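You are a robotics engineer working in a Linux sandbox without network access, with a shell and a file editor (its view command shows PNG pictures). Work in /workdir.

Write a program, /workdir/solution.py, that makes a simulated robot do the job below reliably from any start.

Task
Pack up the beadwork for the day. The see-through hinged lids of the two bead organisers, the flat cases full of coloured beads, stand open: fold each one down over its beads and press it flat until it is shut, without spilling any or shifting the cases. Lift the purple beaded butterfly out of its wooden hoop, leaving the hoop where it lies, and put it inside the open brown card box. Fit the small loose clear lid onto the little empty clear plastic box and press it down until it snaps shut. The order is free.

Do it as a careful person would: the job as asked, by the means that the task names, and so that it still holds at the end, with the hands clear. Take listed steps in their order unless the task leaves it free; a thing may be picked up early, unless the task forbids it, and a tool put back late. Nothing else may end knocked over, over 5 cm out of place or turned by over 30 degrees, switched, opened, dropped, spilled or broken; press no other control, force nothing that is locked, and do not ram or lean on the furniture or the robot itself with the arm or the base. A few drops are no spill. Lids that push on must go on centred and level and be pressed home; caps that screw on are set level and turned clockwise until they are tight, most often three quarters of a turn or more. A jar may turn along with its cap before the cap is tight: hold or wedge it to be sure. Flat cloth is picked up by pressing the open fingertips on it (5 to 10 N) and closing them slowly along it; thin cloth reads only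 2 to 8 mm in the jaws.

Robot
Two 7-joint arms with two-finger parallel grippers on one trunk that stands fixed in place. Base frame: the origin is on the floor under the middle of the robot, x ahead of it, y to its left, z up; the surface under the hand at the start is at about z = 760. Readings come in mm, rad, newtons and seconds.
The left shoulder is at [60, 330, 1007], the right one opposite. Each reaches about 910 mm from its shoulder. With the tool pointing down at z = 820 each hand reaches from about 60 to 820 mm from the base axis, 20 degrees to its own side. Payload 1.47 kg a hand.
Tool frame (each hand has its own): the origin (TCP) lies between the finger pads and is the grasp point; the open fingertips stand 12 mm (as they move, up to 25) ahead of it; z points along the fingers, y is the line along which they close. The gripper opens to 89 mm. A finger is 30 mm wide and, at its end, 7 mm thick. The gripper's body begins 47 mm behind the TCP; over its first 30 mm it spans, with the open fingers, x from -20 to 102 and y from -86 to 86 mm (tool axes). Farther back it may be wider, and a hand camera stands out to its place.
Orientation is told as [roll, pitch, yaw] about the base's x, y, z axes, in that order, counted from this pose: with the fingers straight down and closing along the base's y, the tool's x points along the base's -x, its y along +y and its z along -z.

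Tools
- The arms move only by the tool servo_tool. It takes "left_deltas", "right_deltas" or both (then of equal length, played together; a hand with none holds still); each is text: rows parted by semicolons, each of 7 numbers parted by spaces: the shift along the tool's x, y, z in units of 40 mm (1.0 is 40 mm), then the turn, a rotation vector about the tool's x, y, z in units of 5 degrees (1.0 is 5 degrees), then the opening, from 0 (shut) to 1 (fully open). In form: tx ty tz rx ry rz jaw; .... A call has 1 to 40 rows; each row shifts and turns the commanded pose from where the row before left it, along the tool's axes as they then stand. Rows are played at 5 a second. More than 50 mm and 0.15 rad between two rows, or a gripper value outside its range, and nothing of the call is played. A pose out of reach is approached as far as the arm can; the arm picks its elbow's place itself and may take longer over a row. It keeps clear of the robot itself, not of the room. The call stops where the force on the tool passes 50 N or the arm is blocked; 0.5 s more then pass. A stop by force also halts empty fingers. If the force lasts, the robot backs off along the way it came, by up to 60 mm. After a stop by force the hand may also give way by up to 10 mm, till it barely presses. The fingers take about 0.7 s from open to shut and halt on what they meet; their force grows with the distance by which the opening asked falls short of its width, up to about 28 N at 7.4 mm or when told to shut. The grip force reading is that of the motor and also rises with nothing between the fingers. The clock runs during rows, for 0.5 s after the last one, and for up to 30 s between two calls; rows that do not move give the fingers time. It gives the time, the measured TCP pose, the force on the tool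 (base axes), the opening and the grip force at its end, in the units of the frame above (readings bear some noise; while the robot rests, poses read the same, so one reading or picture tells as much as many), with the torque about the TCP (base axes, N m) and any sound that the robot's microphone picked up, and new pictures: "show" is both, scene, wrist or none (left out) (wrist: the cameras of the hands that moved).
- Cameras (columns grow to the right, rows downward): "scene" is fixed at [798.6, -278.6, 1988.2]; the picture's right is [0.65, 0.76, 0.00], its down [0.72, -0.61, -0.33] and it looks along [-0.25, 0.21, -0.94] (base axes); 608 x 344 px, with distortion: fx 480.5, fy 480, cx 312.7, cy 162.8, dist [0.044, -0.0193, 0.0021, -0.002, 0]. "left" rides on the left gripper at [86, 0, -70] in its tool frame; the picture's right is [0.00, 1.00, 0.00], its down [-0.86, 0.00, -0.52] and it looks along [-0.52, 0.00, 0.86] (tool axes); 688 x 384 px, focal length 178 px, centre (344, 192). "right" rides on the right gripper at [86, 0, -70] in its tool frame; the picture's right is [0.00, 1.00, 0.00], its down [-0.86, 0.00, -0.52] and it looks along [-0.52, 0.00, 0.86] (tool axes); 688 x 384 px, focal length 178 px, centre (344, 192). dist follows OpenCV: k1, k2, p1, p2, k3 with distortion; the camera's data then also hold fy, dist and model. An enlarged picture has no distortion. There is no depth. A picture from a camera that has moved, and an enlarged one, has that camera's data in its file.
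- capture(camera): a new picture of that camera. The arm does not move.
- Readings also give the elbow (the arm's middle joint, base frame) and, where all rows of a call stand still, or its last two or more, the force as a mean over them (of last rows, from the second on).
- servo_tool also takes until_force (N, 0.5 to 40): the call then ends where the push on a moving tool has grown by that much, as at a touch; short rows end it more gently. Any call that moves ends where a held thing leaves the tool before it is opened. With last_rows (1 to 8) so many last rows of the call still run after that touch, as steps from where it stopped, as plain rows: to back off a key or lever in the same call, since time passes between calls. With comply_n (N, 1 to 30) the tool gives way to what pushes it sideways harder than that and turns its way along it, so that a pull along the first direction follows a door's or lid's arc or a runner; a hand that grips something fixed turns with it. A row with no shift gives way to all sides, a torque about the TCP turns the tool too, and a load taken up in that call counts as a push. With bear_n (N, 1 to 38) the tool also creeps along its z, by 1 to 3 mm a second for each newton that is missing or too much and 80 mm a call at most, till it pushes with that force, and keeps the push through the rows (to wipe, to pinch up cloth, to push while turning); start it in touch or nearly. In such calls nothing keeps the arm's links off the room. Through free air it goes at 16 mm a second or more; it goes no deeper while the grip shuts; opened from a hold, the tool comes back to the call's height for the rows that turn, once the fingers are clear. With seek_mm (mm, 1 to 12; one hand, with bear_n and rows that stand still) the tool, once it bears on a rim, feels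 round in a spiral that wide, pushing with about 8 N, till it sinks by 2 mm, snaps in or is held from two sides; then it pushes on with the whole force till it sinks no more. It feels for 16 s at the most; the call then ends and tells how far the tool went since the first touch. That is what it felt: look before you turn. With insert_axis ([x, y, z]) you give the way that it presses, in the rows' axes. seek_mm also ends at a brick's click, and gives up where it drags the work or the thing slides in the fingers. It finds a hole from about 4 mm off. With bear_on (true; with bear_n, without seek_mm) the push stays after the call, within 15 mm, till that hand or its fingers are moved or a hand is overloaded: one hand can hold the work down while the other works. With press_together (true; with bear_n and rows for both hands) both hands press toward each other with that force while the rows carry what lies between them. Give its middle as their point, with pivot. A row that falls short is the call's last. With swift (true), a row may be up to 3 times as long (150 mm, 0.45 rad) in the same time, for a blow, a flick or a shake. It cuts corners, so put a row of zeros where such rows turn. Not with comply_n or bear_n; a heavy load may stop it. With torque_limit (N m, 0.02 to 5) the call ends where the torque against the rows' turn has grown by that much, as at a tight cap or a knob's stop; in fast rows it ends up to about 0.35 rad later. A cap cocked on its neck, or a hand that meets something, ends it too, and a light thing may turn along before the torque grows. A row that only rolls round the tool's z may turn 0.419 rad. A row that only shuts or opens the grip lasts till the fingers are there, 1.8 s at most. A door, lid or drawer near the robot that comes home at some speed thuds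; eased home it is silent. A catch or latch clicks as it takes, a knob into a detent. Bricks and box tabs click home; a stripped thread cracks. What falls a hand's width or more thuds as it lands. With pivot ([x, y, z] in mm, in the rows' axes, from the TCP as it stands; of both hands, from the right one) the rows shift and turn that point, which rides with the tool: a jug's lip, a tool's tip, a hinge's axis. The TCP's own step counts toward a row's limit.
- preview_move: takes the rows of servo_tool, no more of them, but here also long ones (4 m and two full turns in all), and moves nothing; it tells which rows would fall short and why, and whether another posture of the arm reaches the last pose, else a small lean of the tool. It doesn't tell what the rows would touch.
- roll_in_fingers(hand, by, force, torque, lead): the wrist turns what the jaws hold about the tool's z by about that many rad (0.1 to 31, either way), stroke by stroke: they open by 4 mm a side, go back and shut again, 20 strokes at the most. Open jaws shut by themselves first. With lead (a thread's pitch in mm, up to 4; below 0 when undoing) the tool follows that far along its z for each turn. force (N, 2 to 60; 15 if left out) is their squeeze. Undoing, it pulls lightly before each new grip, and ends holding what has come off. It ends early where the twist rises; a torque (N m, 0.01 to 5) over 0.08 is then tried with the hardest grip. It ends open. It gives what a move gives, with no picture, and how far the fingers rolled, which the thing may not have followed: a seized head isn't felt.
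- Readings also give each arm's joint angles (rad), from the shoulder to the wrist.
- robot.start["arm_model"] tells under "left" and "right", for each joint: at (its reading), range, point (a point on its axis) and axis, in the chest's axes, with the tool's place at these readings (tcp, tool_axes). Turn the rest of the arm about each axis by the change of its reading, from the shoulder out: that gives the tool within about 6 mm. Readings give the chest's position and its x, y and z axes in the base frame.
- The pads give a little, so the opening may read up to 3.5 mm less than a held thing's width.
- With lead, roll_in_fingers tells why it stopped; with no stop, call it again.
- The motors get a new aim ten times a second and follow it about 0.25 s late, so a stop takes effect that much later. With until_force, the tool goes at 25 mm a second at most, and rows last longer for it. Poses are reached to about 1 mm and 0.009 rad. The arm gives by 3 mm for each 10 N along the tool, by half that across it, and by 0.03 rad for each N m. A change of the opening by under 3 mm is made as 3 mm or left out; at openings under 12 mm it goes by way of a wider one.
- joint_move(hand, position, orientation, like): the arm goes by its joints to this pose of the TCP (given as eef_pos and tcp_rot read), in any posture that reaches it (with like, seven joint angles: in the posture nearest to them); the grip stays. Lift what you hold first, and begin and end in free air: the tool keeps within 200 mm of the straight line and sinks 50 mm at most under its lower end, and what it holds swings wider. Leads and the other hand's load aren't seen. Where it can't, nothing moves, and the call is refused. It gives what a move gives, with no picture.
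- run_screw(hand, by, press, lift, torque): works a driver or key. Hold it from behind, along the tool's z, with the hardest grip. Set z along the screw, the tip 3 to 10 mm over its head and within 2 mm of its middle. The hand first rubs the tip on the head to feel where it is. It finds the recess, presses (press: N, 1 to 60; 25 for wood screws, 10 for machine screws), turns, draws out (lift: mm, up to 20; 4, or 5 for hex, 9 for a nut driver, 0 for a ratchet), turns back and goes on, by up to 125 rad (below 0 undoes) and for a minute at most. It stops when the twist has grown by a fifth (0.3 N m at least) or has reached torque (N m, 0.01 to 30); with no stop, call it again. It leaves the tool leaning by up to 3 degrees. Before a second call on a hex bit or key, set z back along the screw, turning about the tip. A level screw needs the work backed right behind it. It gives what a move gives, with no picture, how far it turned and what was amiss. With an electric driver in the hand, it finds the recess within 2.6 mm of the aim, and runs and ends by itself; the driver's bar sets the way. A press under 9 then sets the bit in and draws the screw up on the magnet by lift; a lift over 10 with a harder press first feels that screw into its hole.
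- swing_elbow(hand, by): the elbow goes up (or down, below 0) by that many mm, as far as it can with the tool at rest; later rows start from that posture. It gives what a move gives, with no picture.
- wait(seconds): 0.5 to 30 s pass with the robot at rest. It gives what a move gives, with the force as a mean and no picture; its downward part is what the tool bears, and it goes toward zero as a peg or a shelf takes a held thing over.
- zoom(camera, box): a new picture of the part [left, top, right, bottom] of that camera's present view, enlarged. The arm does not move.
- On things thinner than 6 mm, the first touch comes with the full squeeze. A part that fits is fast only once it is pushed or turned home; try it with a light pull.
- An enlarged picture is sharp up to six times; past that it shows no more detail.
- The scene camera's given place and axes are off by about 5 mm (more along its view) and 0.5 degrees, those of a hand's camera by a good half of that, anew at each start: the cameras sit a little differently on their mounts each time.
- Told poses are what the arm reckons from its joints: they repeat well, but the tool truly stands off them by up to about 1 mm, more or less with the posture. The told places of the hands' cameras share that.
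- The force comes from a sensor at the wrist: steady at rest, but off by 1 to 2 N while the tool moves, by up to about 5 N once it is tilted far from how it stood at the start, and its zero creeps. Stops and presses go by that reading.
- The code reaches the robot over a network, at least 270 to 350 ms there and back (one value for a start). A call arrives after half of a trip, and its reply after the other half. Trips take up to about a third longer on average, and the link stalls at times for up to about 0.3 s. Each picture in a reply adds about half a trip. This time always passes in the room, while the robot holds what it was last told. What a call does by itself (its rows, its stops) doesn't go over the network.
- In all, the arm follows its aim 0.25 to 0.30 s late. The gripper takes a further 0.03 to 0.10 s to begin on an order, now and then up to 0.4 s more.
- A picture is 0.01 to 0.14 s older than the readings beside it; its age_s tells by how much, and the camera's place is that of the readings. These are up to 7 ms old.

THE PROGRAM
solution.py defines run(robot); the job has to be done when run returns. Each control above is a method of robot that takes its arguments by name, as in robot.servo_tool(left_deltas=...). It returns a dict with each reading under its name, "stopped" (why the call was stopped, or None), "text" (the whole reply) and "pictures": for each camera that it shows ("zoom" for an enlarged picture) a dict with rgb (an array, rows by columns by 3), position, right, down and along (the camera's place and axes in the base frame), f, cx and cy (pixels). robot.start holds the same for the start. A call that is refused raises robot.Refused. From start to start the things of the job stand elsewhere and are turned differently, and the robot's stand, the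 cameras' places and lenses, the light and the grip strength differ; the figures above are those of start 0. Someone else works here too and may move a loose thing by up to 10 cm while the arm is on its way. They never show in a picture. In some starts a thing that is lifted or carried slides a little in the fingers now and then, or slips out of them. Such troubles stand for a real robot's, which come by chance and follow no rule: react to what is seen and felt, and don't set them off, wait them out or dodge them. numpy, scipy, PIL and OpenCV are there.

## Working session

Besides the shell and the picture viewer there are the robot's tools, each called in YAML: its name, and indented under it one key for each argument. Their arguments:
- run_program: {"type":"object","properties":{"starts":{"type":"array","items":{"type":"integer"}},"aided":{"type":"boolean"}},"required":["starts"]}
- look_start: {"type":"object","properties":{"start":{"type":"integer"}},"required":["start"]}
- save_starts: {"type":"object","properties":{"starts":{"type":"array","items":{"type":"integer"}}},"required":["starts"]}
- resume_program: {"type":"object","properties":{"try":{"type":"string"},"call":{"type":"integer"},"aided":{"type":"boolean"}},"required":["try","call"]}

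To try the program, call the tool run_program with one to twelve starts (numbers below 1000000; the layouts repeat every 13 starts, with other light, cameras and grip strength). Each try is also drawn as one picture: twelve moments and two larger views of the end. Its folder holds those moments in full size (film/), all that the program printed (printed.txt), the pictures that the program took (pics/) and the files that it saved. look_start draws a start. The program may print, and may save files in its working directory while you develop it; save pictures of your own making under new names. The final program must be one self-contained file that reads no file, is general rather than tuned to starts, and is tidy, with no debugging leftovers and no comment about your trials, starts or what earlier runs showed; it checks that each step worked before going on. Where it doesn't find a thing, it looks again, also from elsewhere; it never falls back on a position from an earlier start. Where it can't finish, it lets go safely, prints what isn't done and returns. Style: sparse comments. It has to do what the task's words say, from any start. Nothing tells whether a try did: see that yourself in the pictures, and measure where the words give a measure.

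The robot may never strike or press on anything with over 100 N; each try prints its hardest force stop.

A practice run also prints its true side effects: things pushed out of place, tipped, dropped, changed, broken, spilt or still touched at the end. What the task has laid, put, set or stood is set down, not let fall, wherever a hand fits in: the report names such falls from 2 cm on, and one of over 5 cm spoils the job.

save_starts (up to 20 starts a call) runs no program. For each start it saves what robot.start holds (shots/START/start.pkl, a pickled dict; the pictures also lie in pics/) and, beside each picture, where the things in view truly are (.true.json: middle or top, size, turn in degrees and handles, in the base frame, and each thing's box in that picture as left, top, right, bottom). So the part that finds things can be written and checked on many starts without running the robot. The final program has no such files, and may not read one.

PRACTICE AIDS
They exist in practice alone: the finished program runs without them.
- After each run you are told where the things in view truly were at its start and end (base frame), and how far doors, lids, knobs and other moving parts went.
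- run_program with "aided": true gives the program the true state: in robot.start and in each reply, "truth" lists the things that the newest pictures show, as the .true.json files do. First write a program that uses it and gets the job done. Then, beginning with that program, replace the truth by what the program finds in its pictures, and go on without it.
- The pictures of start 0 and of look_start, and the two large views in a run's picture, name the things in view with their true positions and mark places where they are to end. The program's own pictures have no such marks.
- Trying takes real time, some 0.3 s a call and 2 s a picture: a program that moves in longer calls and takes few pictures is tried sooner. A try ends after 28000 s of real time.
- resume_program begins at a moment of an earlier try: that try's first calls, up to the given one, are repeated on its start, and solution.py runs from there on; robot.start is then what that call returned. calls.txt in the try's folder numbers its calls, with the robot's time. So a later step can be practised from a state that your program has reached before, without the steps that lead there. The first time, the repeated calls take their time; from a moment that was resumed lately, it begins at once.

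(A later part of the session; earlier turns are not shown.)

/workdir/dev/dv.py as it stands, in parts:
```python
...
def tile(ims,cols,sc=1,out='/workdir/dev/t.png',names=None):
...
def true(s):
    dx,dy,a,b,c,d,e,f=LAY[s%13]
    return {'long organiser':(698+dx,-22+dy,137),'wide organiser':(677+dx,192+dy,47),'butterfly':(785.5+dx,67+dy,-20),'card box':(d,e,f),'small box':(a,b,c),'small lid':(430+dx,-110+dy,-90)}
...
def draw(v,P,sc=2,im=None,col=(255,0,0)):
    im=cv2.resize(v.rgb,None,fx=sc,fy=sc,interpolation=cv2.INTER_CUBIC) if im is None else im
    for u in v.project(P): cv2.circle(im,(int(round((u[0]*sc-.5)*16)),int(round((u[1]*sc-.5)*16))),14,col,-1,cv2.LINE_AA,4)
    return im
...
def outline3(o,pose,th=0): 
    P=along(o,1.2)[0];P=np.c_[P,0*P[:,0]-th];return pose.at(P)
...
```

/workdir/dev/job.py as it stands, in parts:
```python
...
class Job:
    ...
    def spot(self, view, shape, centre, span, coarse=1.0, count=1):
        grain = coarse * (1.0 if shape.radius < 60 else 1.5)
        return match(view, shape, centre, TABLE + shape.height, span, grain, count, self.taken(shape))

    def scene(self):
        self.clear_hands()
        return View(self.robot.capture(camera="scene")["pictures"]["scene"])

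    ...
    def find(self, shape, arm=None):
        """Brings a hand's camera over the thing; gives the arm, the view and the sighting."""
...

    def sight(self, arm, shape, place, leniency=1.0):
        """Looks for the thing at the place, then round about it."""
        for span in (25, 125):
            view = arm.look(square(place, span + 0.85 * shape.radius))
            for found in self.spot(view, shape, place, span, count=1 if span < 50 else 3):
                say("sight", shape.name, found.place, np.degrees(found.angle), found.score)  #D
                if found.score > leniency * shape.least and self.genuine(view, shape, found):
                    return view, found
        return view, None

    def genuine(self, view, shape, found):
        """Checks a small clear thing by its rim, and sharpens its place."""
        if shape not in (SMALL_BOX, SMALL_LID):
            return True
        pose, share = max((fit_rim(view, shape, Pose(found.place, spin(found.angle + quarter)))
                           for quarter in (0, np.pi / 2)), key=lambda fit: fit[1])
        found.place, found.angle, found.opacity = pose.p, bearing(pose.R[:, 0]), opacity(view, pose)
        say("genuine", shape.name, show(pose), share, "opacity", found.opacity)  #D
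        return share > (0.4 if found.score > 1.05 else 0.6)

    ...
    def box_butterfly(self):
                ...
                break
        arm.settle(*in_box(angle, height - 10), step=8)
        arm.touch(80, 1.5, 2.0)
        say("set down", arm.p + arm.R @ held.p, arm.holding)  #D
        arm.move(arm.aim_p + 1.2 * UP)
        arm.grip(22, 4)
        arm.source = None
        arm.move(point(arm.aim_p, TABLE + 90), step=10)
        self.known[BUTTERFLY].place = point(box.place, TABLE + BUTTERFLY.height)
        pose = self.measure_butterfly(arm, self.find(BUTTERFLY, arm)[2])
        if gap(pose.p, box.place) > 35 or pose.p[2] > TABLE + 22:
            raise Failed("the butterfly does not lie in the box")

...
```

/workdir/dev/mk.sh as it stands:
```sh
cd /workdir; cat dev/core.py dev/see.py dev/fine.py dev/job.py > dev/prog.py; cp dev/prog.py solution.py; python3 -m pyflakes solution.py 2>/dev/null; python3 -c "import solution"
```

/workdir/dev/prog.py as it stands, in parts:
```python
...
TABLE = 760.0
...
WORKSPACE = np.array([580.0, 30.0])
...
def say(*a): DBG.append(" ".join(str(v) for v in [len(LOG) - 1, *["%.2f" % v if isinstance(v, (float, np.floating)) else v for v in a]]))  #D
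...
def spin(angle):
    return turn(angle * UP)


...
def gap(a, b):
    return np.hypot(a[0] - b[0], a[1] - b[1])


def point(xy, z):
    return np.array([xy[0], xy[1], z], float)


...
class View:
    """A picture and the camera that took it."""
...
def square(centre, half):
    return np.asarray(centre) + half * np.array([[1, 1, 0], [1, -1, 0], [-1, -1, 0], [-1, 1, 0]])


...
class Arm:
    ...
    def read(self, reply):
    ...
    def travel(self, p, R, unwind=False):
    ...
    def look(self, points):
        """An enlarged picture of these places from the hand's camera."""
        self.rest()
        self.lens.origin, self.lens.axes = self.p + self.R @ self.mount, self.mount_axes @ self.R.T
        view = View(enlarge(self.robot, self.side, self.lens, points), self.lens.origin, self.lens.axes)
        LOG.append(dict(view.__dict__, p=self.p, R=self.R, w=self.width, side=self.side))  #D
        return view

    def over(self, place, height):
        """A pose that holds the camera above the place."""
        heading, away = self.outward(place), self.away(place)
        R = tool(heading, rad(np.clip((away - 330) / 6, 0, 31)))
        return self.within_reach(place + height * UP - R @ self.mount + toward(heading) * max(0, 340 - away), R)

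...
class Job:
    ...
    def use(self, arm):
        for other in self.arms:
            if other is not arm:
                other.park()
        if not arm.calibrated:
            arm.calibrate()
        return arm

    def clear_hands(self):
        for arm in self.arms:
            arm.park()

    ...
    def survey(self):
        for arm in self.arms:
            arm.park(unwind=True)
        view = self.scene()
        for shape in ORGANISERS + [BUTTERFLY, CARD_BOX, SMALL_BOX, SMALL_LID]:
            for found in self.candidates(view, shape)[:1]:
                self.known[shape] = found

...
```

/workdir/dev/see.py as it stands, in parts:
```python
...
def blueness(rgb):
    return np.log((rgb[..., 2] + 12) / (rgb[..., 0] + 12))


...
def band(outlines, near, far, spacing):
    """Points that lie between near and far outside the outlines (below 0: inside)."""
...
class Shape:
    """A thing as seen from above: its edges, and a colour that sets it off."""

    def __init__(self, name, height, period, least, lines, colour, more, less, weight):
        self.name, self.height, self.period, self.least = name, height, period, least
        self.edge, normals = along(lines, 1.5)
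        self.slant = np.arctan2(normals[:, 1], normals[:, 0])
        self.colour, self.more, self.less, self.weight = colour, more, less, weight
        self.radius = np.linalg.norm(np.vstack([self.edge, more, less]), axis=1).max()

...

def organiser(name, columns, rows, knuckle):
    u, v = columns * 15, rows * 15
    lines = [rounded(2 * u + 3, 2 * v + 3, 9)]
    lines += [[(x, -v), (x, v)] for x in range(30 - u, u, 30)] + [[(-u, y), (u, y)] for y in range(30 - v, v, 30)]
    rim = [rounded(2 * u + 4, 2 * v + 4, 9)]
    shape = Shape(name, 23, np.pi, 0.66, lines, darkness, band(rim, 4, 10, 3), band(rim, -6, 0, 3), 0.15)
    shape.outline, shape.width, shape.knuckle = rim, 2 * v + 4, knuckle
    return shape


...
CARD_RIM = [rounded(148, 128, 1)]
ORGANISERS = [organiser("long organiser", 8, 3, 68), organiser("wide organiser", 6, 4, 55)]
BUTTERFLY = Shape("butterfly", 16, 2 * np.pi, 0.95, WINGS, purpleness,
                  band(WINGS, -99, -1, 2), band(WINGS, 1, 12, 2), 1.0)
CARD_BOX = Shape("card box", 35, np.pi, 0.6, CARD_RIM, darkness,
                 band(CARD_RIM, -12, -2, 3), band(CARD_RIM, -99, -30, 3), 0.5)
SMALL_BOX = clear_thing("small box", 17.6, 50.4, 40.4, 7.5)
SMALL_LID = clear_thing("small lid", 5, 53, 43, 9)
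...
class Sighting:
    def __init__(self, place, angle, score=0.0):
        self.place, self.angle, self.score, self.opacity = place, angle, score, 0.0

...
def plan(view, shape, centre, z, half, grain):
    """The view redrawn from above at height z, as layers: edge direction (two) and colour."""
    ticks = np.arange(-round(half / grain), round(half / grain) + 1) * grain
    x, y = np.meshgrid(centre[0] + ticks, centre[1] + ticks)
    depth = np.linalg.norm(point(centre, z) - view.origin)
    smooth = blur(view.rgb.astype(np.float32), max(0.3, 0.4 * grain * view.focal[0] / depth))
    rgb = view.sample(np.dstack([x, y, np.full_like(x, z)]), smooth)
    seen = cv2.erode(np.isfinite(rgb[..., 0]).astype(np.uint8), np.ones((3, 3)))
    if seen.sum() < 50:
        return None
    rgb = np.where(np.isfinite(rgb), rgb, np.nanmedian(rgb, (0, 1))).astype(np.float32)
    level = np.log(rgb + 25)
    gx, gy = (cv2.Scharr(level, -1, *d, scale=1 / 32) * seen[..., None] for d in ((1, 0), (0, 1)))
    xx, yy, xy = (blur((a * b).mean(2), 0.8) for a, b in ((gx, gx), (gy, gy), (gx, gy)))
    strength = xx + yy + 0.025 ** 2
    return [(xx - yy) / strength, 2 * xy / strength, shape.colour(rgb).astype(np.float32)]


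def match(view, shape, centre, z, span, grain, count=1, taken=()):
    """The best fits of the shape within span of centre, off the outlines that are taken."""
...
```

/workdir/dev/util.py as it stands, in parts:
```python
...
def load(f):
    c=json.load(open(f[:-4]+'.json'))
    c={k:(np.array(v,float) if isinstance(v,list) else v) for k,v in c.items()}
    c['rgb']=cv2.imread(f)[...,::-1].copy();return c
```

```bash
cd /workdir && python3 - <<'EOF'
import pickle,numpy as np
R=pickle.load(open('dev/cb.pkl','rb'))
T=[r for r in R if r[2]=='T']; F=[r for r in R if r[2]=='f']
print(len(T),len(F))
print('true lowest'); 
for r in sorted(T,key=lambda r:r[3])[:45]: print(r[0],r[1],'%.2f %.2f %.2f'%r[3:6],'w%.0f z%.0f'%r[8:10], end=' | ')
print('\ntrue blueness',np.percentile([r[5] for r in T],[0,5,50,95,100]))
print('false warm highest')
for r in sorted([r for r in F if r[4]>0.4],key=lambda r:-r[3])[:20]: print(r[0],r[1],'%.2f %.2f %.2f @%.0f,%.0f'%r[3:8],'w%.0f'%r[8])
print('false cold highest')
for r in sorted([r for r in F if r[4]<=0.4],key=lambda r:-r[3])[:8]: print(r[0],r[1],'%.2f %.2f %.2f @%.0f,%.0f'%r[3:8])
EOF
```

```text
106 1028
true lowest
038_start111 32 0.41 0.39 -0.61 w89 z1032 | 038_start104 26 0.44 0.43 -0.45 w89 z1022 | 042_start3/l 48 0.45 0.74 -0.47 w9 z879 | 039_start5/l 31 0.47 0.67 -0.53 w9 z879 | 042_start5/l 60 0.48 0.46 -0.56 w89 z1008 | 042_start5/l 70 0.49 0.45 -0.56 w89 z1006 | 041_start141 20 0.58 0.73 -0.42 w9 z878 | 042_start10/ 53 0.59 0.74 -0.49 w9 z878 | 038_start111 26 0.59 0.57 -0.60 w89 z1036 | 039_start7/l 31 0.61 0.70 -0.48 w10 z879 | 042_start1/l 47 0.62 0.58 -0.47 w8 z876 | 042_start4/l 54 0.63 0.69 -0.48 w10 z878 | 042_start1/l 48 0.63 0.72 -0.51 w8 z876 | 039_start7/l 38 0.63 0.69 -0.47 w10 z880 | 042_start1/l 46 0.64 0.57 -0.47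 w8 z876 | 041_start145 19 0.65 0.69 -0.47 w9 z878 | 041_start143 19 0.65 0.74 -0.49 w9 z880 | 042_start7/l 48 0.65 0.68 -0.47 w10 z879 | 038_start111 41 0.65 0.70 -0.57 w10 z878 | 041_start149 27 0.67 0.69 -0.46 w10 z875 | 039_start112 36 0.68 0.68 -0.49 w10 z880 | 038_start110 31 0.68 0.70 -0.47 w10 z879 | 038_start111 37 0.70 0.69 -0.60 w89 z1036 | 038_start104 36 0.72 0.69 -0.48 w9 z880 | 042_start7/l 32 0.72 0.69 -0.52 w89 z1049 | 039_start7/l 34 0.87 0.98 -0.51 w89 z1033 | 039_start7/l 39 0.88 0.99 -0.51 w89 z1033 | 038_start111 42 0.88 0.98 -0.61 w89 z1037 | 042_start7/l 49 0.89 0.98 -0.51 w89 z1033 | 042_start10/ 54 0.89 0.98 -0.51 w88 z1003 | 039_start7/l 32 0.89 0.98 -0.51 w89 z1052 | 038_start110 21 0.90 0.97 -0.52 w88 z1037 | 042_start4/l 53 0.90 0.89 -0.50 w10 z878 | 038_start110 27 0.90 0.97 -0.52 w88 z1037 | 042_start4/l 52 0.90 0.89 -0.49 w10 z878 | 038_start110 15 0.90 0.96 -0.51 w88 z1037 | 041_start139 25 0.90 0.98 -0.48 w88 z1036 | 038_start110 32 0.90 0.98 -0.50 w89 z1038 | 042_start3/l 49 0.91 0.99 -0.47 w89 z1013 | 041_start145 14 0.91 1.00 -0.47 w89 z1050 | 041_start149 28 0.91 0.94 -0.49 w88 z1042 | 042_start1/l 49 0.91 0.98 -0.51 w89 z1039 | 042_start4/l 55 0.91 0.99 -0.49 w89 z1036 | 038_start105 21 0.91 0.98 -0.50 w89 z1034 | 038_start111 36 0.91 0.81 -0.60 w89 z1055 | 
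true blueness [-0.63163435 -0.6081112  -0.50023614 -0.4645858  -0.41479009]
false warm highest
042_start4/l 39 0.71 0.98 -0.46 @251,128 w89
041_start145 19 0.68 0.43 -0.07 @279,281 w9
041_start139 24 0.64 0.54 -0.27 @252,297 w10
042_start10/ 44 0.60 0.66 -0.29 @255,-43 w89
042_start10/ 44 0.59 0.51 -0.26 @257,236 w89
042_start1/l 49 0.59 0.44 -0.31 @260,165 w89
042_start10/ 14 0.58 0.45 -0.00 @493,10 w0
042_start5/l 49 0.57 0.52 -0.30 @243,97 w89
042_start5/l 47 0.57 0.64 -0.36 @273,76 w9
042_start5/l 48 0.57 0.67 -0.36 @273,76 w9
039_start104 36 0.57 0.56 -0.32 @416,242 w9
042_start7/l 40 0.56 0.67 -0.32 @257,174 w89
042_start7/l 33 0.56 0.73 -0.31 @260,176 w89
042_start5/l 60 0.56 0.55 -0.30 @251,101 w89
042_start5/l 70 0.56 0.55 -0.29 @251,102 w89
042_start5/l 50 0.56 0.49 -0.25 @243,95 w89
039_start112 8 0.56 1.00 -0.47 @346,254 w88
041_start143 19 0.55 0.56 -0.36 @421,237 w9
042_start5/l 54 0.55 0.45 -0.22 @244,90 w89
042_start10/ 53 0.55 0.65 -0.32 @277,234 w9
false cold highest
042_start7/l 42 0.91 0.08 0.08 @667,13
042_start7/l 43 0.88 0.10 0.10 @666,13
042_start10/ 38 0.88 0.06 0.08 @664,-87
042_start4/l 42 0.87 0.10 0.00 @713,-80
039_start104 32 0.86 0.04 0.09 @715,-35
042_start5/l 11 0.86 0.06 0.02 @660,-38
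041_start139 3 0.85 0.06 0.10 @639,-30
041_start141 1 0.85 0.07 0.08 @730,-115
```

```bash
cd /workdir && python3 - <<'EOF'
p='dev/see.py'; s=open(p).read()
s=s.replace("""    def __init__(self, name, height, period, least, lines, colour, more, less, weight):
        self.name, self.height, self.period, self.least = name, height, period, least
""","""    def __init__(self, name, height, period, least, lines, colour, more, less, weight, bluest=np.inf):
        self.name, self.height, self.period, self.least, self.bluest = name, height, period, least, bluest
""")
s=s.replace("band(CARD_RIM, -99, -30, 3), 0.5)","band(CARD_RIM, -99, -30, 3), 0.5, bluest=-0.17)")
s=s.replace("""    seen = cv2.erode(np.isfinite(rgb[..., 0]).astype(np.uint8), np.ones((3, 3)))
    if seen.sum() < 50:
        return None
    rgb = np.where(np.isfinite(rgb), rgb, np.nanmedian(rgb, (0, 1))).astype(np.float32)
""","""    usable = blueness(rgb) < shape.bluest
    seen = cv2.erode(usable.astype(np.uint8), np.ones((3, 3)))
    if seen.sum() < 50:
        return None
    rgb = np.where(usable[..., None], rgb, np.median(rgb[usable], 0)).astype(np.float32)
""")
open(p,'w').write(s)
EOF
sh dev/mk.sh; time python3 dev/t17.py 2>&1 | grep -v Warn; cat > dev/t18.py <<'EOF'
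import pickle,numpy as np
R=pickle.load(open('dev/cb.pkl','rb'))
T=[r for r in R if r[2]=='T']; F=[r for r in R if r[2]=='f']
print(len(T),len(F))
print('true held',np.round(sorted(r[3] for r in T if r[8]<20),2))
print('true free'); 
for r in sorted([r for r in T if r[8]>20],key=lambda r:r[3])[:16]: print(r[0],r[1],'%.2f %.2f'%r[3:5], end=' | ')
print('\nfalse highest')
for r in sorted(F,key=lambda r:-r[3])[:14]: print(r[0],r[1],'%.2f %.2f %.2f @%.0f,%.0f'%r[3:8],'w%.0f'%r[8])
EOF
python3 dev/t18.py
```

```text
0 T0.96/0.99/-0.45 f0.65/0.49/-0.25 f0.46/0.17/0.03 f0.41/0.45/0.08 f0.40/0.40/0.02
1 T0.98/0.94/-0.38 f0.40/0.11/0.04 f0.37/0.49/-0.25 f0.36/0.67/-0.27 f0.35/0.38/0.08
2 T0.75/0.82/-0.41 f0.52/0.48/-0.37 f0.45/0.13/-0.02 f0.44/0.43/0.06 f0.43/0.13/-0.01
3 T0.90/1.00/-0.45 f0.72/0.93/-0.42 f0.45/1.00/-0.35 f0.43/0.25/-0.05 f0.40/0.48/-0.19
4 T0.90/1.00/-0.48 f0.74/0.91/-0.38 f0.48/0.24/-0.01 f0.43/0.87/-0.28 f0.43/1.00/-0.35
5 T0.77/1.00/-0.52 f0.53/0.31/-0.07 f0.44/0.36/-0.10 f0.41/0.51/-0.27 f0.40/0.64/-0.42
6 T1.06/1.00/-0.50 f0.47/0.18/-0.05 f0.47/0.15/0.01 f0.47/0.12/0.01 f0.39/1.00/-0.35
7 T0.85/0.92/-0.45 f0.48/0.16/0.04 f0.41/0.82/-0.33 f0.40/0.12/0.06 f0.39/0.11/0.06
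8 T1.01/1.00/-0.40 f0.36/0.43/0.12 f0.36/0.40/0.08 f0.33/0.13/0.08 f0.32/0.56/-0.26
9 T0.68/0.65/-0.48 f0.58/0.27/-0.11 f0.44/0.97/-0.43 f0.43/0.94/-0.40 f0.41/0.44/-0.03
10 T0.88/0.87/-0.44 f0.47/0.62/-0.34 f0.44/0.89/-0.34 f0.42/0.46/0.05 f0.40/0.11/-0.10
11 T0.89/0.99/-0.39 f0.42/0.20/0.08 f0.37/0.40/0.09 f0.33/0.18/0.07 f0.33/0.47/-0.24
12 T0.58/0.70/-0.38 f0.44/0.75/-0.33 f0.41/0.67/-0.28 f0.37/0.41/-0.00 f0.36/0.72/-0.26
13 T0.95/1.00/-0.52 f0.71/0.91/-0.40 f0.52/0.29/-0.05 f0.44/0.26/-0.02 f0.43/0.79/-0.31
14 T0.63/0.64/-0.39 f0.46/0.16/0.11 f0.46/0.14/0.11 f0.45/0.15/0.01 f0.41/1.00/-0.35
15 T0.97/1.00/-0.50 f0.54/0.94/-0.36 f0.45/0.97/-0.35 f0.40/0.20/-0.22 f0.39/0.45/0.07
16 T0.84/1.00/-0.55 f0.62/0.74/-0.56 f0.47/1.00/-0.44 f0.45/0.20/-0.07 f0.44/1.00/-0.44
17 T0.68/0.73/-0.39 f0.41/0.46/0.08 f0.36/0.47/-0.14 f0.36/0.25/-0.00 f0.32/0.46/-0.34
18 T0.71/0.75/-0.45 f0.44/0.28/0.04 f0.44/0.16/0.06 f0.44/0.19/0.00 f0.40/1.00/-0.38
19 T0.94/1.00/-0.34 f0.59/0.28/-0.21 f0.38/0.33/0.12 f0.37/0.38/0.09 f0.36/0.40/-0.22
115 1019
true held [0.53 0.53 0.54 0.54 0.65 0.66 0.72 0.73 0.73 0.74 0.75 0.79 0.8  0.81
 0.82 0.82 0.83 0.84 0.84 0.84 0.84 0.85 0.85 0.88 1.06]
true free
038_start111 32 0.40 0.39 | 038_start104 26 0.44 0.43 | 042_start5/l 60 0.46 0.46 | 042_start5/l 70 0.47 0.45 | 038_start111 26 0.59 0.57 | 042_start7/l 32 0.72 0.69 | 038_start111 37 0.73 0.70 | 041_start145 14 0.91 1.00 | 038_start111 36 0.96 0.81 | 038_start111 31 0.97 0.90 | 039_start112 25 0.98 1.00 | 039_start112 31 0.99 1.00 | 038_start111 25 0.99 0.90 | 039_start112 13 0.99 1.00 | 042_start3/l 33 1.00 0.99 | 042_start5/l 35 1.02 1.00 | 
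false highest
042_start4/l 39 0.69 0.98 -0.46 @251,128 w89
039_start112 8 0.56 1.00 -0.47 @346,254 w88
042_start4/l 39 0.53 0.58 -0.45 @245,261 w89
041_start141 20 0.52 0.65 -0.39 @295,248 w9
039_start5/l 8 0.47 0.25 -0.06 @134,-90 w89
038_start111 41 0.46 0.46 -0.23 @273,442 w10
039_start5/l 14 0.45 0.19 -0.07 @134,-83 w89
039_start5/l 32 0.45 0.21 -0.19 @135,-73 w89
042_start5/l 65 0.45 0.08 -0.14 @141,28 w89
042_start5/l 50 0.45 0.11 -0.00 @129,185 w89
039_start5/l 20 0.44 0.24 -0.19 @134,-106 w89
039_start5/l 26 0.44 0.24 -0.16 @134,-99 w89
042_start5/l 55 0.44 0.10 -0.10 @139,8 w89
042_start5/l 37 0.44 0.27 -0.18 @134,-97 w89
real	1m23.217s
user	2m40.265s
sys	0m1.352s
```

```bash
cd /workdir && python3 - <<'EOF'
p='dev/see.py'; s=open(p).read()
s=s.replace('Shape("card box", 35, np.pi, 0.6,','Shape("card box", 35, np.pi, 0.75,')
open(p,'w').write(s)
p='dev/job.py'; s=open(p).read()
old=s[s.index("    def sight(self"):s.index("    def genuine(")]
new='''    def sight(self, arm, shape, place, in_view=1.0):
        """Looks for the thing at the place, where the hand may hide part of it, then round about it."""
        for span, count, share in ((25, 1, in_view), (125, 3, 1.0)):
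            view = arm.look(square(place, span + 0.85 * shape.radius))
            for found in self.spot(view, shape, place, span, count=count):
                say("sight", shape.name, found.place, np.degrees(found.angle), found.score)  #D
                if found.score > share * shape.least and self.genuine(view, shape, found):
                    return view, found
        return view, None

'''
s=s.replace(old,new)
s=s.replace("""        self.known[BUTTERFLY].place = point(box.place, TABLE + BUTTERFLY.height)
        pose = self.measure""","""        self.known[BUTTERFLY].place = point(box.place, TABLE + BUTTERFLY.height)
        box = self.find(CARD_BOX, arm)[2]
        pose = self.measure""")
open(p,'w').write(s)
EOF
sh dev/mk.sh; ls runs/041_start139/pics | grep scene; ls runs/*/pics/*scene*.png | wc -l; cat dev/util.py | head -20
cat > dev/t19.py <<'EOF'
import sys; sys.path.insert(0,'/workdir/dev')
from dv import *
from multiprocessing import Pool
cv2.setNumThreads(1)
class R: pass
def one(f):
    s=int(f.split('start')[1].split('/')[0]); v=View(load(f)); J=Job.__new__(Job); J.known={}
    out=[]
    for sh in ORGANISERS+[BUTTERFLY,CARD_BOX,SMALL_BOX,SMALL_LID]:
        c=J.spot(v,sh,WORKSPACE,460,2.0,4); t=true(s)
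        ok=[t[sh.name]] if 'small' not in sh.name else [t['small box'],t['small lid']]
        out.append(' '.join(('T' if any(gap(x.place,o)<25 for o in ok) else 'f')+'%.2f'%x.score for x in c[:3]))
        c=[x for x in c if x.score>0.75*sh.least]
        if c: J.known[sh]=c[0]
    return s,out
if __name__=='__main__':
    F={}
    for d in sorted(glob.glob('/workdir/runs/0[234]*_start*')):
        p=[x for x in sorted(glob.glob(d+'/pics/*scene.png')) if '000_' not in x]
        if p: F[d.split('start')[1]]=p[0]
    with Pool() as P:
        for s,o in P.map(one,list(F.values())): print('%3d'%s,' | '.join(o))
EOF
time python3 dev/t19.py
```

```text
000_scene.json
000_scene.png
009_scene.json
009_scene.png
215
import json,cv2,numpy as np,sys
sys.path.insert(0,'/workdir/dev')
def load(f):
    c=json.load(open(f[:-4]+'.json'))
    c={k:(np.array(v,float) if isinstance(v,list) else v) for k,v in c.items()}
    c['rgb']=cv2.imread(f)[...,::-1].copy();return c
  2 T0.83 f0.55 f0.40 | T0.82 f0.38 f0.35 | T1.44 f0.76 f0.66 | T0.99 f0.51 f0.47 | T1.38 T1.13 f1.07 | T1.13 f1.10 f0.82
 10 T0.82 f0.58 f0.41 | T0.83 f0.38 f0.35 | T1.46 f0.75 f0.67 | T0.99 f0.59 f0.48 | T1.30 T1.04 f0.86 | T1.07 f0.79 f0.79
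  3 T0.79 f0.59 f0.41 | T0.80 f0.38 f0.34 | T1.36 f0.76 f0.64 | T0.88 f0.72 f0.45 | T1.29 T1.03 f0.79 | T1.05 f0.81 f0.79
 11 T0.79 f0.61 f0.41 | T0.85 f0.40 f0.37 | T1.30 f0.73 f0.66 | T0.91 f0.40 f0.39 | T1.12 T1.03 f0.86 | T1.05 f0.84 f0.81
 12 T0.80 f0.58 f0.39 | T0.76 f0.37 f0.35 | T1.38 f0.80 f0.65 | T0.95 f0.43 f0.37 | T1.17 T1.04 f0.90 | T1.06 f0.86 f0.82
  5 T0.75 f0.56 f0.39 | T0.78 f0.37 f0.34 | T1.33 f0.77 f0.65 | T0.74 f0.68 f0.52 | T1.36 T1.15 f0.80 | T1.17 f0.77 f0.75
  8 T0.82 f0.57 f0.43 | T0.83 f0.38 f0.37 | T1.37 f0.71 f0.69 | T1.03 f0.42 f0.37 | T1.06 T1.00 f0.85 | T1.00 f0.81 f0.79
104 T0.75 f0.54 f0.40 | T0.76 f0.38 f0.36 | T1.36 f0.79 f0.68 | T1.01 f0.67 f0.49 | T1.30 T1.06 f0.80 | T1.06 f0.83 f0.75
105 T0.79 f0.59 f0.40 | T0.85 f0.41 f0.38 | T1.32 f0.72 f0.71 | T1.01 f0.47 f0.47 | T1.22 f0.98 f0.86 | T0.98 f0.87 f0.79
106 T0.83 f0.60 f0.41 | T0.83 f0.40 f0.36 | T1.37 f0.77 f0.66 | T1.01 f0.49 f0.46 | T1.14 T1.06 f0.82 | T1.07 f0.80 f0.79
108 T0.79 f0.55 f0.40 | T0.78 f0.36 f0.35 | T1.37 f0.74 f0.67 | T0.86 f0.66 f0.40 | T1.27 f1.13 T1.08 | f1.23 T1.09 f0.78
110 T0.81 f0.59 f0.39 | T0.80 f0.37 f0.34 | T1.36 f0.78 f0.66 | T0.96 f0.48 f0.45 | T1.24 T1.01 f0.87 | T1.03 f0.85 f0.80
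111 T0.73 f0.57 f0.38 | T0.74 f0.35 f0.31 | T1.32 f0.77 f0.63 | T0.96 f0.44 f0.42 | T1.32 f1.11 T0.97 | T0.99 f0.80 f0.78
113 T0.78 f0.58 f0.44 | T0.84 f0.37 f0.36 | T1.39 f0.77 f0.68 | T1.00 f0.78 f0.50 | T1.17 T1.02 f0.82 | T1.03 f0.82 f0.80
112 T0.71 f0.55 f0.37 | T0.76 f0.35 f0.35 | T1.37 f0.77 f0.66 | T1.05 f0.44 f0.42 | T1.35 T1.11 f0.81 | T1.12 f0.82 f0.78
  7 T0.82 f0.58 f0.39 | T0.81 f0.37 f0.34 | T1.36 f0.80 f0.64 | T0.95 f0.52 f0.45 | T1.23 T1.10 f0.88 | T1.11 f0.84 f0.81
139 T0.77 f0.56 f0.37 | T0.78 f0.38 f0.32 | T1.30 f0.76 f0.63 | T0.95 f0.66 f0.56 | T1.24 T1.00 f0.82 | T1.02 f0.83 f0.79
141 f0.75 f0.57 f0.37 | T0.78 f0.35 f0.31 | f1.31 f0.76 f0.62 | T1.02 f0.75 f0.40 | T1.34 T1.07 f0.81 | T1.07 f0.84 f0.79
143 T0.77 f0.57 f0.38 | T0.79 f0.36 f0.34 | T1.26 f0.79 f0.65 | T1.01 f0.67 f0.40 | T1.29 T0.99 f0.85 | T0.99 f0.86 f0.85
145 T0.81 f0.58 f0.40 | T0.85 f0.37 f0.37 | T1.44 f0.75 f0.63 | T1.00 f0.54 f0.54 | T1.18 T1.04 f0.78 | T1.05 f0.77 f0.75
149 T0.80 f0.59 f0.42 | T0.85 f0.41 f0.36 | T1.33 f0.73 f0.66 | T0.86 f0.53 f0.51 | T1.25 T0.97 f0.87 | T1.00 f0.84 f0.81
  1 T0.83 f0.59 f0.40 | T0.84 f0.39 f0.38 | T1.37 f0.73 f0.68 | T1.04 f0.40 f0.39 | T1.14 T1.04 f0.84 | T1.07 f0.82 f0.80
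  4 T0.78 f0.57 f0.42 | T0.82 f0.35 f0.35 | T1.35 f0.77 f0.66 | T0.90 f0.74 f0.52 | T1.14 T0.97 f0.81 | T0.98 f0.81 f0.77
real	0m32.353s
user	0m58.196s
sys	0m2.166s
```

```bash
cd /workdir && cat > dev/t20.py <<'EOF'
import sys; sys.path.insert(0,'/workdir/dev')
from dv import *
ims=[];names=[]
for s in (3,5,113,141,4,139):
    d=sorted(glob.glob('/workdir/runs/0[234]*_start%d'%s))[-1]
    f=[x for x in sorted(glob.glob(d+'/pics/*scene.png')) if '000_' not in x][0]
    v=View(load(f)); c=match(v,CARD_BOX,WORKSPACE,795,460,3.0,3); im=None
    for x,col in zip(c,[(0,255,0),(255,0,0),(255,255,0)]):
        im=draw(v,outline3(CARD_RIM,x.pose())[::4],1,im,col); print(s,x.place,'%.2f'%x.score)
    ims.append(im);names.append(s)
tile(ims,3,0.85,names=names)
EOF
python3 dev/t20.py
```

```text
3 [402.48  16.7  795.  ] 0.88
3 [584.   430.99 795.  ] 0.72
3 [721.99 377.   795.  ] 0.45
5 [292.89 -74.67 795.  ] 0.74
5 [547.35 482.42 795.  ] 0.68
5 [ 125.99 -378.99  795.  ] 0.52
113 [326.57 281.07 795.  ] 1.00
113 [569.18 479.58 795.  ] 0.78
113 [ 161.99 -367.    795.  ] 0.50
141 [289.95 126.05 795.  ] 1.02
141 [566.67 436.35 795.  ] 0.75
141 [811.97 383.   795.  ] 0.40
4 [272.71 126.89 795.  ] 0.90
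4 [548.39 482.25 795.  ] 0.74
4 [136.65 374.   795.  ] 0.48
139 [319.46 297.23 795.  ] 0.95
139 [143.5  399.82 795.  ] 0.66
139 [560.  487.5 795. ] 0.56
```

View /workdir/dev/t.png

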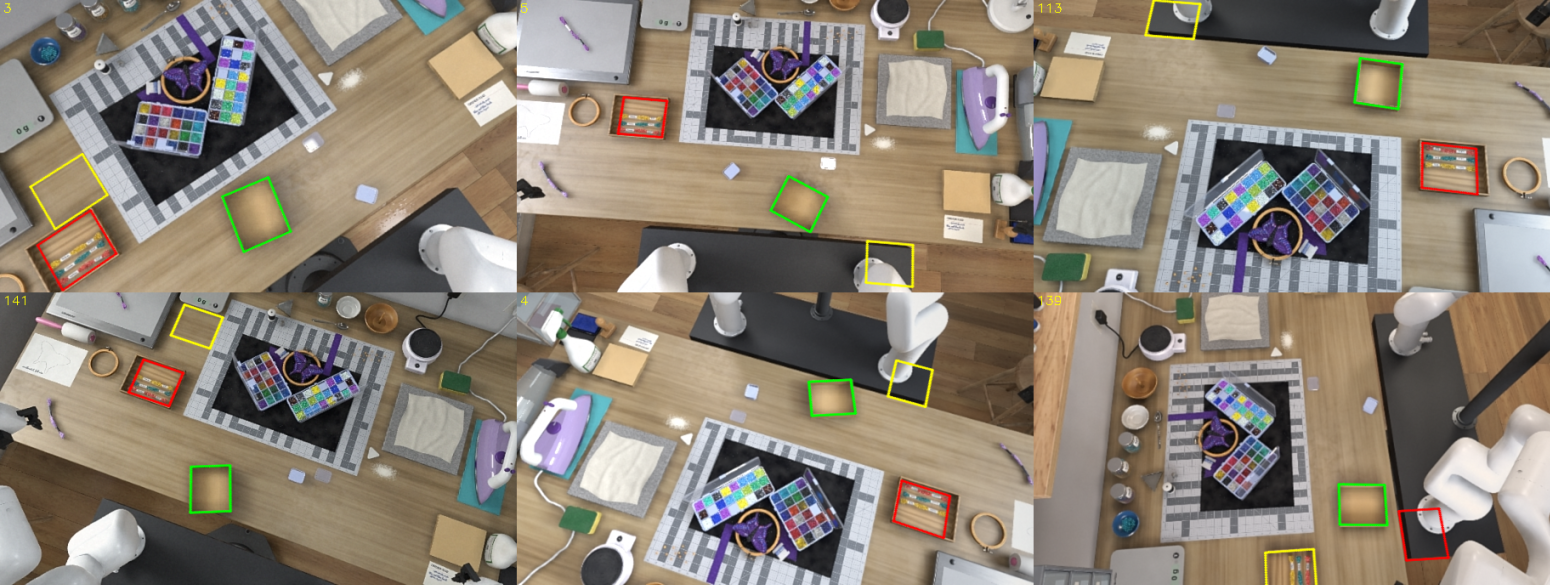

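```bash
cd /workdir && cat > dev/inj_t.py <<'EOF'


def do(self):
    self.survey()
    c = [s for s in self.spot(self.scene(), CARD_BOX, np.array([560., 480.]), 80, 2.0, 1)][0]
    arm = self.use(self.arms[0])
    arm.opening = 89
    place = c.place
    for _ in range(3):
        arm.travel(*arm.over(place, 330))
        for span in (25, 125):
            view = arm.look(square(place, span + 0.85 * CARD_BOX.radius))
            f = self.spot(view, CARD_BOX, place, span, count=1)
            print(span, f[0].place, "%.2f" % f[0].score)
        place = f[0].place
    self.clear_hands()


Job.do = do
EOF
cat dev/prog.py dev/inj_t.py > solution.py && python3 -c "import solution"
```

```text
(no output)
```

run_program:
  starts: [5,113,141]

```text
start 5: the program ran to its end; ended at 44 s after 28 calls; force stops 0; side effects: none; picture: runs/043_start5/film.png
truly, at the start (base frame, mm): cut bead organiser lid middle [659.0, -113.0, 831.0], turned to 91.0 degrees (shut 0.0, open 180.0); seed bead organiser lid middle [626.0, 189.0, 846.0], turned to 91.0 degrees (shut 0.0, open 180.0); beaded felt butterfly middle [778.0, 15.0, 777.0], turned -90.0 degrees; brown gift box top [288.0, -65.0, 761.0], turned 66.0 degrees; small findings box middle [378.0, 173.0, 769.0], turned 138.0 degrees; spray bottle trigger middle [348.0, -747.0, 935.0], turned to -0.0 degrees (shut 0.0, open 20.0); spray bottle middle [385.0, -747.0, 870.0], turned 0.0 degrees; brown gift box lid middle [370.0, -630.0, 767.0], turned -90.0 degrees; iron heat dial middle [665.0, -670.0, 844.0], turned to 0.0 degrees (shut 0.0, open 270.0); rubber stamp middle [255.0, -740.0, 799.0], turned -10.0 degrees; iron middle [650.0, -670.0, 841.0], turned 0.0 degrees; ink pad lid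 middle [323.0, -832.0, 762.0], turned to 180.0 degrees (shut 0.0, open 180.0); order card middle [245.0, -625.0, 760.0], turned -93.0 degrees; silicone iron rest middle [650.0, -670.0, 762.0], turned -90.0 degrees; hand vacuum middle [614.0, -832.0, 836.0], turned 0.0 degrees; ink pad middle [249.0, -832.0, 766.0], turned -90.0 degrees
truly, at the end (base frame, mm): cut bead organiser lid middle [659.0, -113.0, 831.0], turned to 91.0 degrees (shut 0.0, open 180.0); seed bead organiser lid middle [626.0, 189.0, 846.0], turned to 91.0 degrees (shut 0.0, open 180.0); beaded felt butterfly middle [778.0, 15.0, 777.0], turned -90.0 degrees; brown gift box top [288.0, -65.0, 761.0], turned 66.0 degrees; small findings box middle [378.0, 173.0, 769.0], turned 138.0 degrees; spray bottle trigger middle [348.0, -747.0, 935.0], turned to -0.0 degrees (shut 0.0, open 20.0); spray bottle middle [385.0, -747.0, 870.0], turned 0.0 degrees; order card middle [245.0, -625.0, 760.0], turned -93.0 degrees; brown gift box lid middle [370.0, -630.0, 767.0], turned -90.0 degrees; rubber stamp middle [255.0, -740.0, 799.0], turned -10.0 degrees; lilac floss skein middle [306.0, 774.0, 768.0], turned -101.0 degrees; coral floss skein middle [495.0, 512.0, 767.0], turned -92.0 degrees; ink pad middle [249.0, -832.0, 766.0], turned -90.0 degrees; ink pad lid middle [323.0, -832.0, 762.0], turned to 180.0 degrees (shut 0.0, open 180.0); teal floss skein middle [519.0, 510.0, 767.0], turned -89.0 degrees
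truly, parts that move: cut bead organiser lid turns from 0 (shut) to 180 (open) degrees: 91 at the start, 91 to 91 on the way, 91 at the end; seed bead organiser lid turns from 0 (shut) to 180 (open) degrees: 91 at the start, 91 to 91 on the way, 91 at the end; spray bottle trigger turns from 0 (shut) to 20 (open) degrees: -0 at the start, -0 to -0 on the way, -0 at the end; iron heat dial turns from 0 (shut) to 270 (open) degrees: 0 at the start, 0 to 0 on the way, 0 at the end; ink pad lid turns from 0 (shut) to 180 (open) degrees: 180 at the start, 180 to 180 on the way, 180 at the end; light box power button slides from 0 (shut) to 2 (open) mm: -0 at the start, -0 to -0 on the way, -0 at the end; small hoop thumbscrew turns from 0 (shut) to 1440 (open) degrees: 0 at the start, 0 to 0 on the way, 0 at the end
25 [546.6 498.1 795. ] 0.77
125 [546.6 498.2 795. ] 0.78
25 [547.4 499.1 795. ] 0.76
125 [546.7 498.  795. ] 0.75
25 [545.7 498.5 795. ] 0.76
125 [546.7 498.  795. ] 0.75

start 113: the program ran to its end; ended at 46 s after 29 calls; force stops 0; side effects: none; picture: runs/043_start113/film.png
truly, at the start (base frame, mm): cut bead organiser lid middle [659.0, -113.0, 831.0], turned to 91.0 degrees (shut 0.0, open 180.0); seed bead organiser lid middle [626.0, 189.0, 846.0], turned to 91.0 degrees (shut 0.0, open 180.0); beaded felt butterfly middle [778.0, 15.0, 777.0], turned -90.0 degrees; brown gift box top [306.0, 295.0, 761.0], turned 177.0 degrees; small findings box middle [234.0, -58.0, 769.0], turned 59.0 degrees; small findings box lid middle [430.0, -160.0, 763.0], turned -90.0 degrees; brown gift box middle [306.0, 295.0, 777.0], turned 177.0 degrees; tailor's chalk middle [562.0, -293.0, 763.0], turned -55.0 degrees
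truly, at the end (base frame, mm): cut bead organiser lid middle [659.0, -113.0, 831.0], turned to 91.0 degrees (shut 0.0, open 180.0); seed bead organiser lid middle [626.0, 189.0, 846.0], turned to 91.0 degrees (shut 0.0, open 180.0); beaded felt butterfly middle [778.0, 15.0, 777.0], turned -90.0 degrees; brown gift box top [306.0, 295.0, 761.0], turned 177.0 degrees; small findings box middle [234.0, -58.0, 769.0], turned 59.0 degrees; spray bottle middle [385.0, -747.0, 870.0], turned 0.0 degrees; order card middle [245.0, -625.0, 760.0], turned -93.0 degrees; brown gift box lid middle [370.0, -630.0, 767.0], turned -90.0 degrees; rubber stamp middle [255.0, -740.0, 799.0], turned -10.0 degrees; lilac floss skein middle [306.0, 774.0, 768.0], turned -101.0 degrees; coral floss skein middle [495.0, 512.0, 767.0], turned -92.0 degrees; ink pad middle [249.0, -832.0, 766.0], turned -90.0 degrees; teal floss skein middle [519.0, 510.0, 767.0], turned -89.0 degrees; ink pad lid middle [323.0, -832.0, 762.0], turned to 180.0 degrees (shut 0.0, open 180.0)
truly, parts that move: cut bead organiser lid turns from 0 (shut) to 180 (open) degrees: 91 at the start, 91 to 91 on the way, 91 at the end; seed bead organiser lid turns from 0 (shut) to 180 (open) degrees: 91 at the start, 91 to 91 on the way, 91 at the end; ink pad lid turns from 0 (shut) to 180 (open) degrees: 180 at the start, 180 to 180 on the way, 180 at the end; light box power button slides from 0 (shut) to 2 (open) mm: -0 at the start, -0 to -0 on the way, -0 at the end; small hoop thumbscrew turns from 0 (shut) to 1440 (open) degrees: 0 at the start, 0 to 0 on the way, 0 at the end
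25 [547.7 497.6 795. ] 0.80
125 [547.9 497.3 795. ] 0.79
25 [548.  498.6 795. ] 0.77
125 [546.8 497.8 795. ] 0.78
25 [545.4 499.1 795. ] 0.77
125 [546.1 497.6 795. ] 0.79

start 141: the program ran to its end; ended at 46 s after 30 calls; force stops 0; side effects: none; picture: runs/043_start141/film.png
truly, at the start (base frame, mm): cut bead organiser lid middle [709.0, -163.0, 831.0], turned to 91.0 degrees (shut 0.0, open 180.0); seed bead organiser lid middle [676.0, 139.0, 846.0], turned to 91.0 degrees (shut 0.0, open 180.0); beaded felt butterfly middle [828.0, -35.0, 777.0], turned -90.0 degrees; brown gift box top [309.0, 129.0, 761.0], turned -158.0 degrees; small findings box middle [447.0, -126.0, 769.0], turned 90.0 degrees; brown gift box middle [309.0, 129.0, 777.0], turned -158.0 degrees; small findings box lid middle [480.0, -210.0, 763.0], turned -90.0 degrees; seed bead organiser middle [729.0, 90.0, 775.0], turned 47.0 degrees; black felt sheet middle [724.0, 2.0, 764.0], turned -90.0 degrees; grid mat middle [758.0, 0.0, 761.0], turned -90.0 degrees; coral floss skein middle [545.0, 462.0, 767.0], turned -92.0 degrees
truly, at the end (base frame, mm): cut bead organiser lid middle [709.0, -163.0, 831.0], turned to 91.0 degrees (shut 0.0, open 180.0); seed bead organiser lid middle [676.0, 139.0, 846.0], turned to 91.0 degrees (shut 0.0, open 180.0); beaded felt butterfly middle [828.0, -35.0, 777.0], turned -90.0 degrees; brown gift box top [309.0, 129.0, 761.0], turned -158.0 degrees; small findings box middle [447.0, -126.0, 769.0], turned 90.0 degrees; spray bottle trigger middle [398.0, -797.0, 935.0], turned to -0.0 degrees (shut 0.0, open 20.0); order card middle [295.0, -675.0, 760.0], turned -93.0 degrees; lilac floss skein middle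 [356.0, 724.0, 768.0], turned -101.0 degrees; rubber stamp middle [305.0, -790.0, 799.0], turned -10.0 degrees; brown gift box lid middle [420.0, -680.0, 767.0], turned -90.0 degrees; spray bottle middle [435.0, -797.0, 870.0], turned 0.0 degrees
truly, parts that move: cut bead organiser lid turns from 0 (shut) to 180 (open) degrees: 91 at the start, 91 to 91 on the way, 91 at the end; seed bead organiser lid turns from 0 (shut) to 180 (open) degrees: 91 at the start, 91 to 91 on the way, 91 at the end; spray bottle trigger turns from 0 (shut) to 20 (open) degrees: -0 at the start, -0 to -0 on the way, -0 at the end; small hoop thumbscrew turns from 0 (shut) to 1440 (open) degrees: 0 at the start, 0 to 0 on the way, 0 at the end; light box power button slides from 0 (shut) to 2 (open) mm: -0 at the start, -0 to -0 on the way, -0 at the end
25 [593.5 448.7 795. ] 0.79
125 [593.5 450.  795. ] 0.81
25 [597.9 450.6 795. ] 0.78
125 [596.6 469.8 795. ] 0.80
25 [596.7 451.1 795. ] 0.77
125 [596.8 451.  795. ] 0.78
```

```bash
cd /workdir && python3 - <<'EOF'
p='dev/see.py'; s=open(p).read()
s=s.replace("""    def __init__(self, name, height, period, least, lines, colour, more, less, weight, bluest=np.inf):
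        self.name, self.height, self.period, self.least, self.bluest = name, height, period, least, bluest
""","""    bluest = np.inf

    def __init__(self, name, height, period, least, lines, colour, more, less, weight):
        self.name, self.height, self.period, self.least = name, height, period, least
""")
s=s.replace('''def organiser(name,''','''class CardBox(Shape):
    """Brown all over, with a plain floor."""

    bluest = -0.17

    def terms(self, angle):
        floor = self.less @ spin(angle)[:2, :2].T
        return super().terms(angle) + [(floor, np.full(len(floor), -0.8 / len(floor)))]


def organiser(name,''')
s=s.replace('''CARD_BOX = Shape("card box", 35, np.pi, 0.75, CARD_RIM, darkness,
                 band(CARD_RIM, -12, -2, 3), band(CARD_RIM, -99, -30, 3), 0.5, bluest=-0.17)''',
'''CARD_BOX = CardBox("card box", 35, np.pi, 0.66, CARD_RIM, darkness,
                   band(CARD_RIM, -12, -2, 3), band(CARD_RIM, -99, -30, 3), 0.5)''')
s=s.replace("as layers: edge direction (two) and colour.","as layers: edge direction (two), colour and clutter.")
s=s.replace("shape.colour(rgb).astype(np.float32)]","shape.colour(rgb).astype(np.float32), (xx + yy) / strength]")
open(p,'w').write(s)
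EOF
sed -i 's/04\[12\]_/04[123]_/; s/if .sight . in l and .small. not in l}/if "sight " in l and "small" not in l}|(set(range(1,7)) if "043_" in f else set())/' dev/t17.py; sh dev/mk.sh; python3 dev/t17.py 2>&1 | grep -v Warn | cut -c1-70; python3 dev/t18.py; python3 dev/t19.py | cut -d'|' -f4 | tr '\n' '|'
```

```text
0 T0.61/1.00/-0.44 f0.46/0.17/0.03 f0.37/0.40/-0.01 f0.34/0.20/0.04 f0
1 T0.61/0.94/-0.38 f0.40/0.11/0.04 f0.35/0.10/0.15 f0.33/0.10/0.13 f0.
2 f0.45/0.13/-0.02 f0.43/0.13/-0.01 f0.39/0.31/-0.01 T0.36/0.82/-0.41 
3 T0.66/1.00/-0.45 f0.43/0.25/-0.05 f0.41/0.19/-0.02 f0.31/0.39/-0.01 
4 T0.60/1.00/-0.48 f0.48/0.24/-0.01 f0.39/0.25/0.03 f0.35/0.24/0.05 f0
5 T0.56/1.00/-0.52 f0.53/0.31/-0.07 f0.44/0.36/-0.10 f0.37/0.28/-0.10 
6 T0.66/1.00/-0.50 f0.47/0.18/-0.05 f0.47/0.15/0.01 f0.47/0.12/0.01 f0
7 T0.50/0.92/-0.45 f0.48/0.16/0.04 f0.40/0.12/0.06 f0.39/0.11/0.06 f0.
8 T0.62/1.00/-0.40 f0.33/0.13/0.08 f0.32/0.15/0.09 f0.32/0.13/0.09 f0.
9 f0.58/0.27/-0.11 f0.55/0.15/-0.02 f0.39/0.52/-0.30 T0.37/0.65/-0.48 
10 T0.57/0.87/-0.44 f0.40/0.11/-0.10 f0.37/0.11/0.05 f0.36/0.11/0.05 f
11 T0.57/0.99/-0.39 f0.42/0.20/0.08 f0.33/0.18/0.07 f0.32/0.42/0.03 f0
12 f0.35/0.11/0.10 f0.35/0.10/0.11 f0.34/0.10/0.08 f0.34/0.42/-0.03 f0
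13 f0.62/1.00/-0.53 f0.52/0.29/-0.05 f0.44/0.25/-0.02 f0.37/0.18/0.00 
14 f0.46/0.16/0.11 f0.46/0.14/0.11 f0.46/0.14/0.11 f0.45/0.15/0.01 T0.
15 T0.61/1.00/-0.49 f0.37/0.19/0.00 f0.35/0.23/0.02 f0.34/0.41/-0.02 f
16 T0.59/1.00/-0.55 f0.45/0.20/-0.07 f0.44/0.45/-0.17 f0.34/0.49/-0.24
17 T0.38/0.74/-0.39 f0.36/0.25/-0.00 f0.31/0.05/0.09 f0.30/0.39/0.04 f
18 f0.44/0.28/0.04 f0.44/0.16/0.06 f0.44/0.19/0.00 T0.40/0.75/-0.45 f0
19 T0.51/1.00/-0.35 f0.33/0.38/0.07 f0.33/0.18/-0.20 f0.32/0.05/0.09 f
108 1080
true held [0.3  0.37 0.42 0.43 0.44 0.49 0.5  0.51 0.53 0.55 0.58 0.6  0.6  0.6
 0.61 0.62 0.62 0.62 0.63 0.67 0.73 0.74 0.75 0.83]
true free
038_start111 32 0.32 0.39 | 042_start5/l 60 0.41 0.46 | 038_start104 26 0.42 0.44 | 042_start5/l 70 0.43 0.45 | 038_start111 26 0.44 0.57 | 038_start111 37 0.54 0.72 | 042_start7/l 32 0.56 0.69 | 038_start111 36 0.76 0.81 | 042_start4/l 38 0.76 0.98 | 038_start111 31 0.80 0.90 | 038_start111 25 0.82 0.90 | 042_start7/l 40 0.83 1.00 | 041_start141 14 0.85 1.00 | 038_start111 42 0.85 0.98 | 041_start149 28 0.87 0.94 | 038_start110 14 0.87 0.96 | 
false highest
042_start4/l 39 0.53 0.98 -0.47 @251,128 w89
042_start10/ 45 0.49 0.09 0.05 @138,-28 w89
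039_start5/l 8 0.47 0.24 -0.06 @134,-90 w89
039_start5/l 8 0.47 0.25 -0.06 @134,-90 w89
042_start1/l 35 0.46 0.12 -0.13 @133,179 w88
039_start5/l 14 0.46 0.23 -0.17 @134,-97 w89
039_start5/l 14 0.45 0.19 -0.07 @134,-83 w89
039_start5/l 32 0.45 0.21 -0.19 @135,-73 w89
042_start5/l 65 0.45 0.08 -0.14 @141,28 w89
039_start5/l 20 0.45 0.22 -0.07 @134,-86 w89
042_start5/l 50 0.45 0.11 -0.00 @129,185 w89
039_start5/l 20 0.44 0.24 -0.19 @134,-106 w89
039_start5/l 26 0.44 0.24 -0.16 @134,-99 w89
042_start5/l 55 0.44 0.10 -0.10 @139,8 w89
 T0.66 f0.47 f0.47 | T0.69 f0.59 f0.46 | T0.62 f0.43 f0.41 | T0.62 f0.40 f0.39 | T0.67 f0.37 f0.36 | f0.53 T0.52 f0.45 | T0.66 f0.42 f0.36 | T0.66 f0.49 f0.38 | T0.69 f0.47 f0.42 | T0.73 f0.49 f0.42 | T0.57 f0.40 f0.32 | T0.66 f0.48 f0.45 | T0.70 f0.42 f0.35 | f0.65 f0.50 f0.42 | T0.67 f0.37 f0.34 | T0.65 f0.52 f0.41 | T0.67 f0.66 f0.50 | T0.69 f0.36 f0.32 | T0.73 f0.37 f0.31 | T0.69 f0.54 f0.54 | T0.56 f0.53 f0.51 | T0.72 f0.38 f0.32 | T0.64 f0.52 f0.48 |
```

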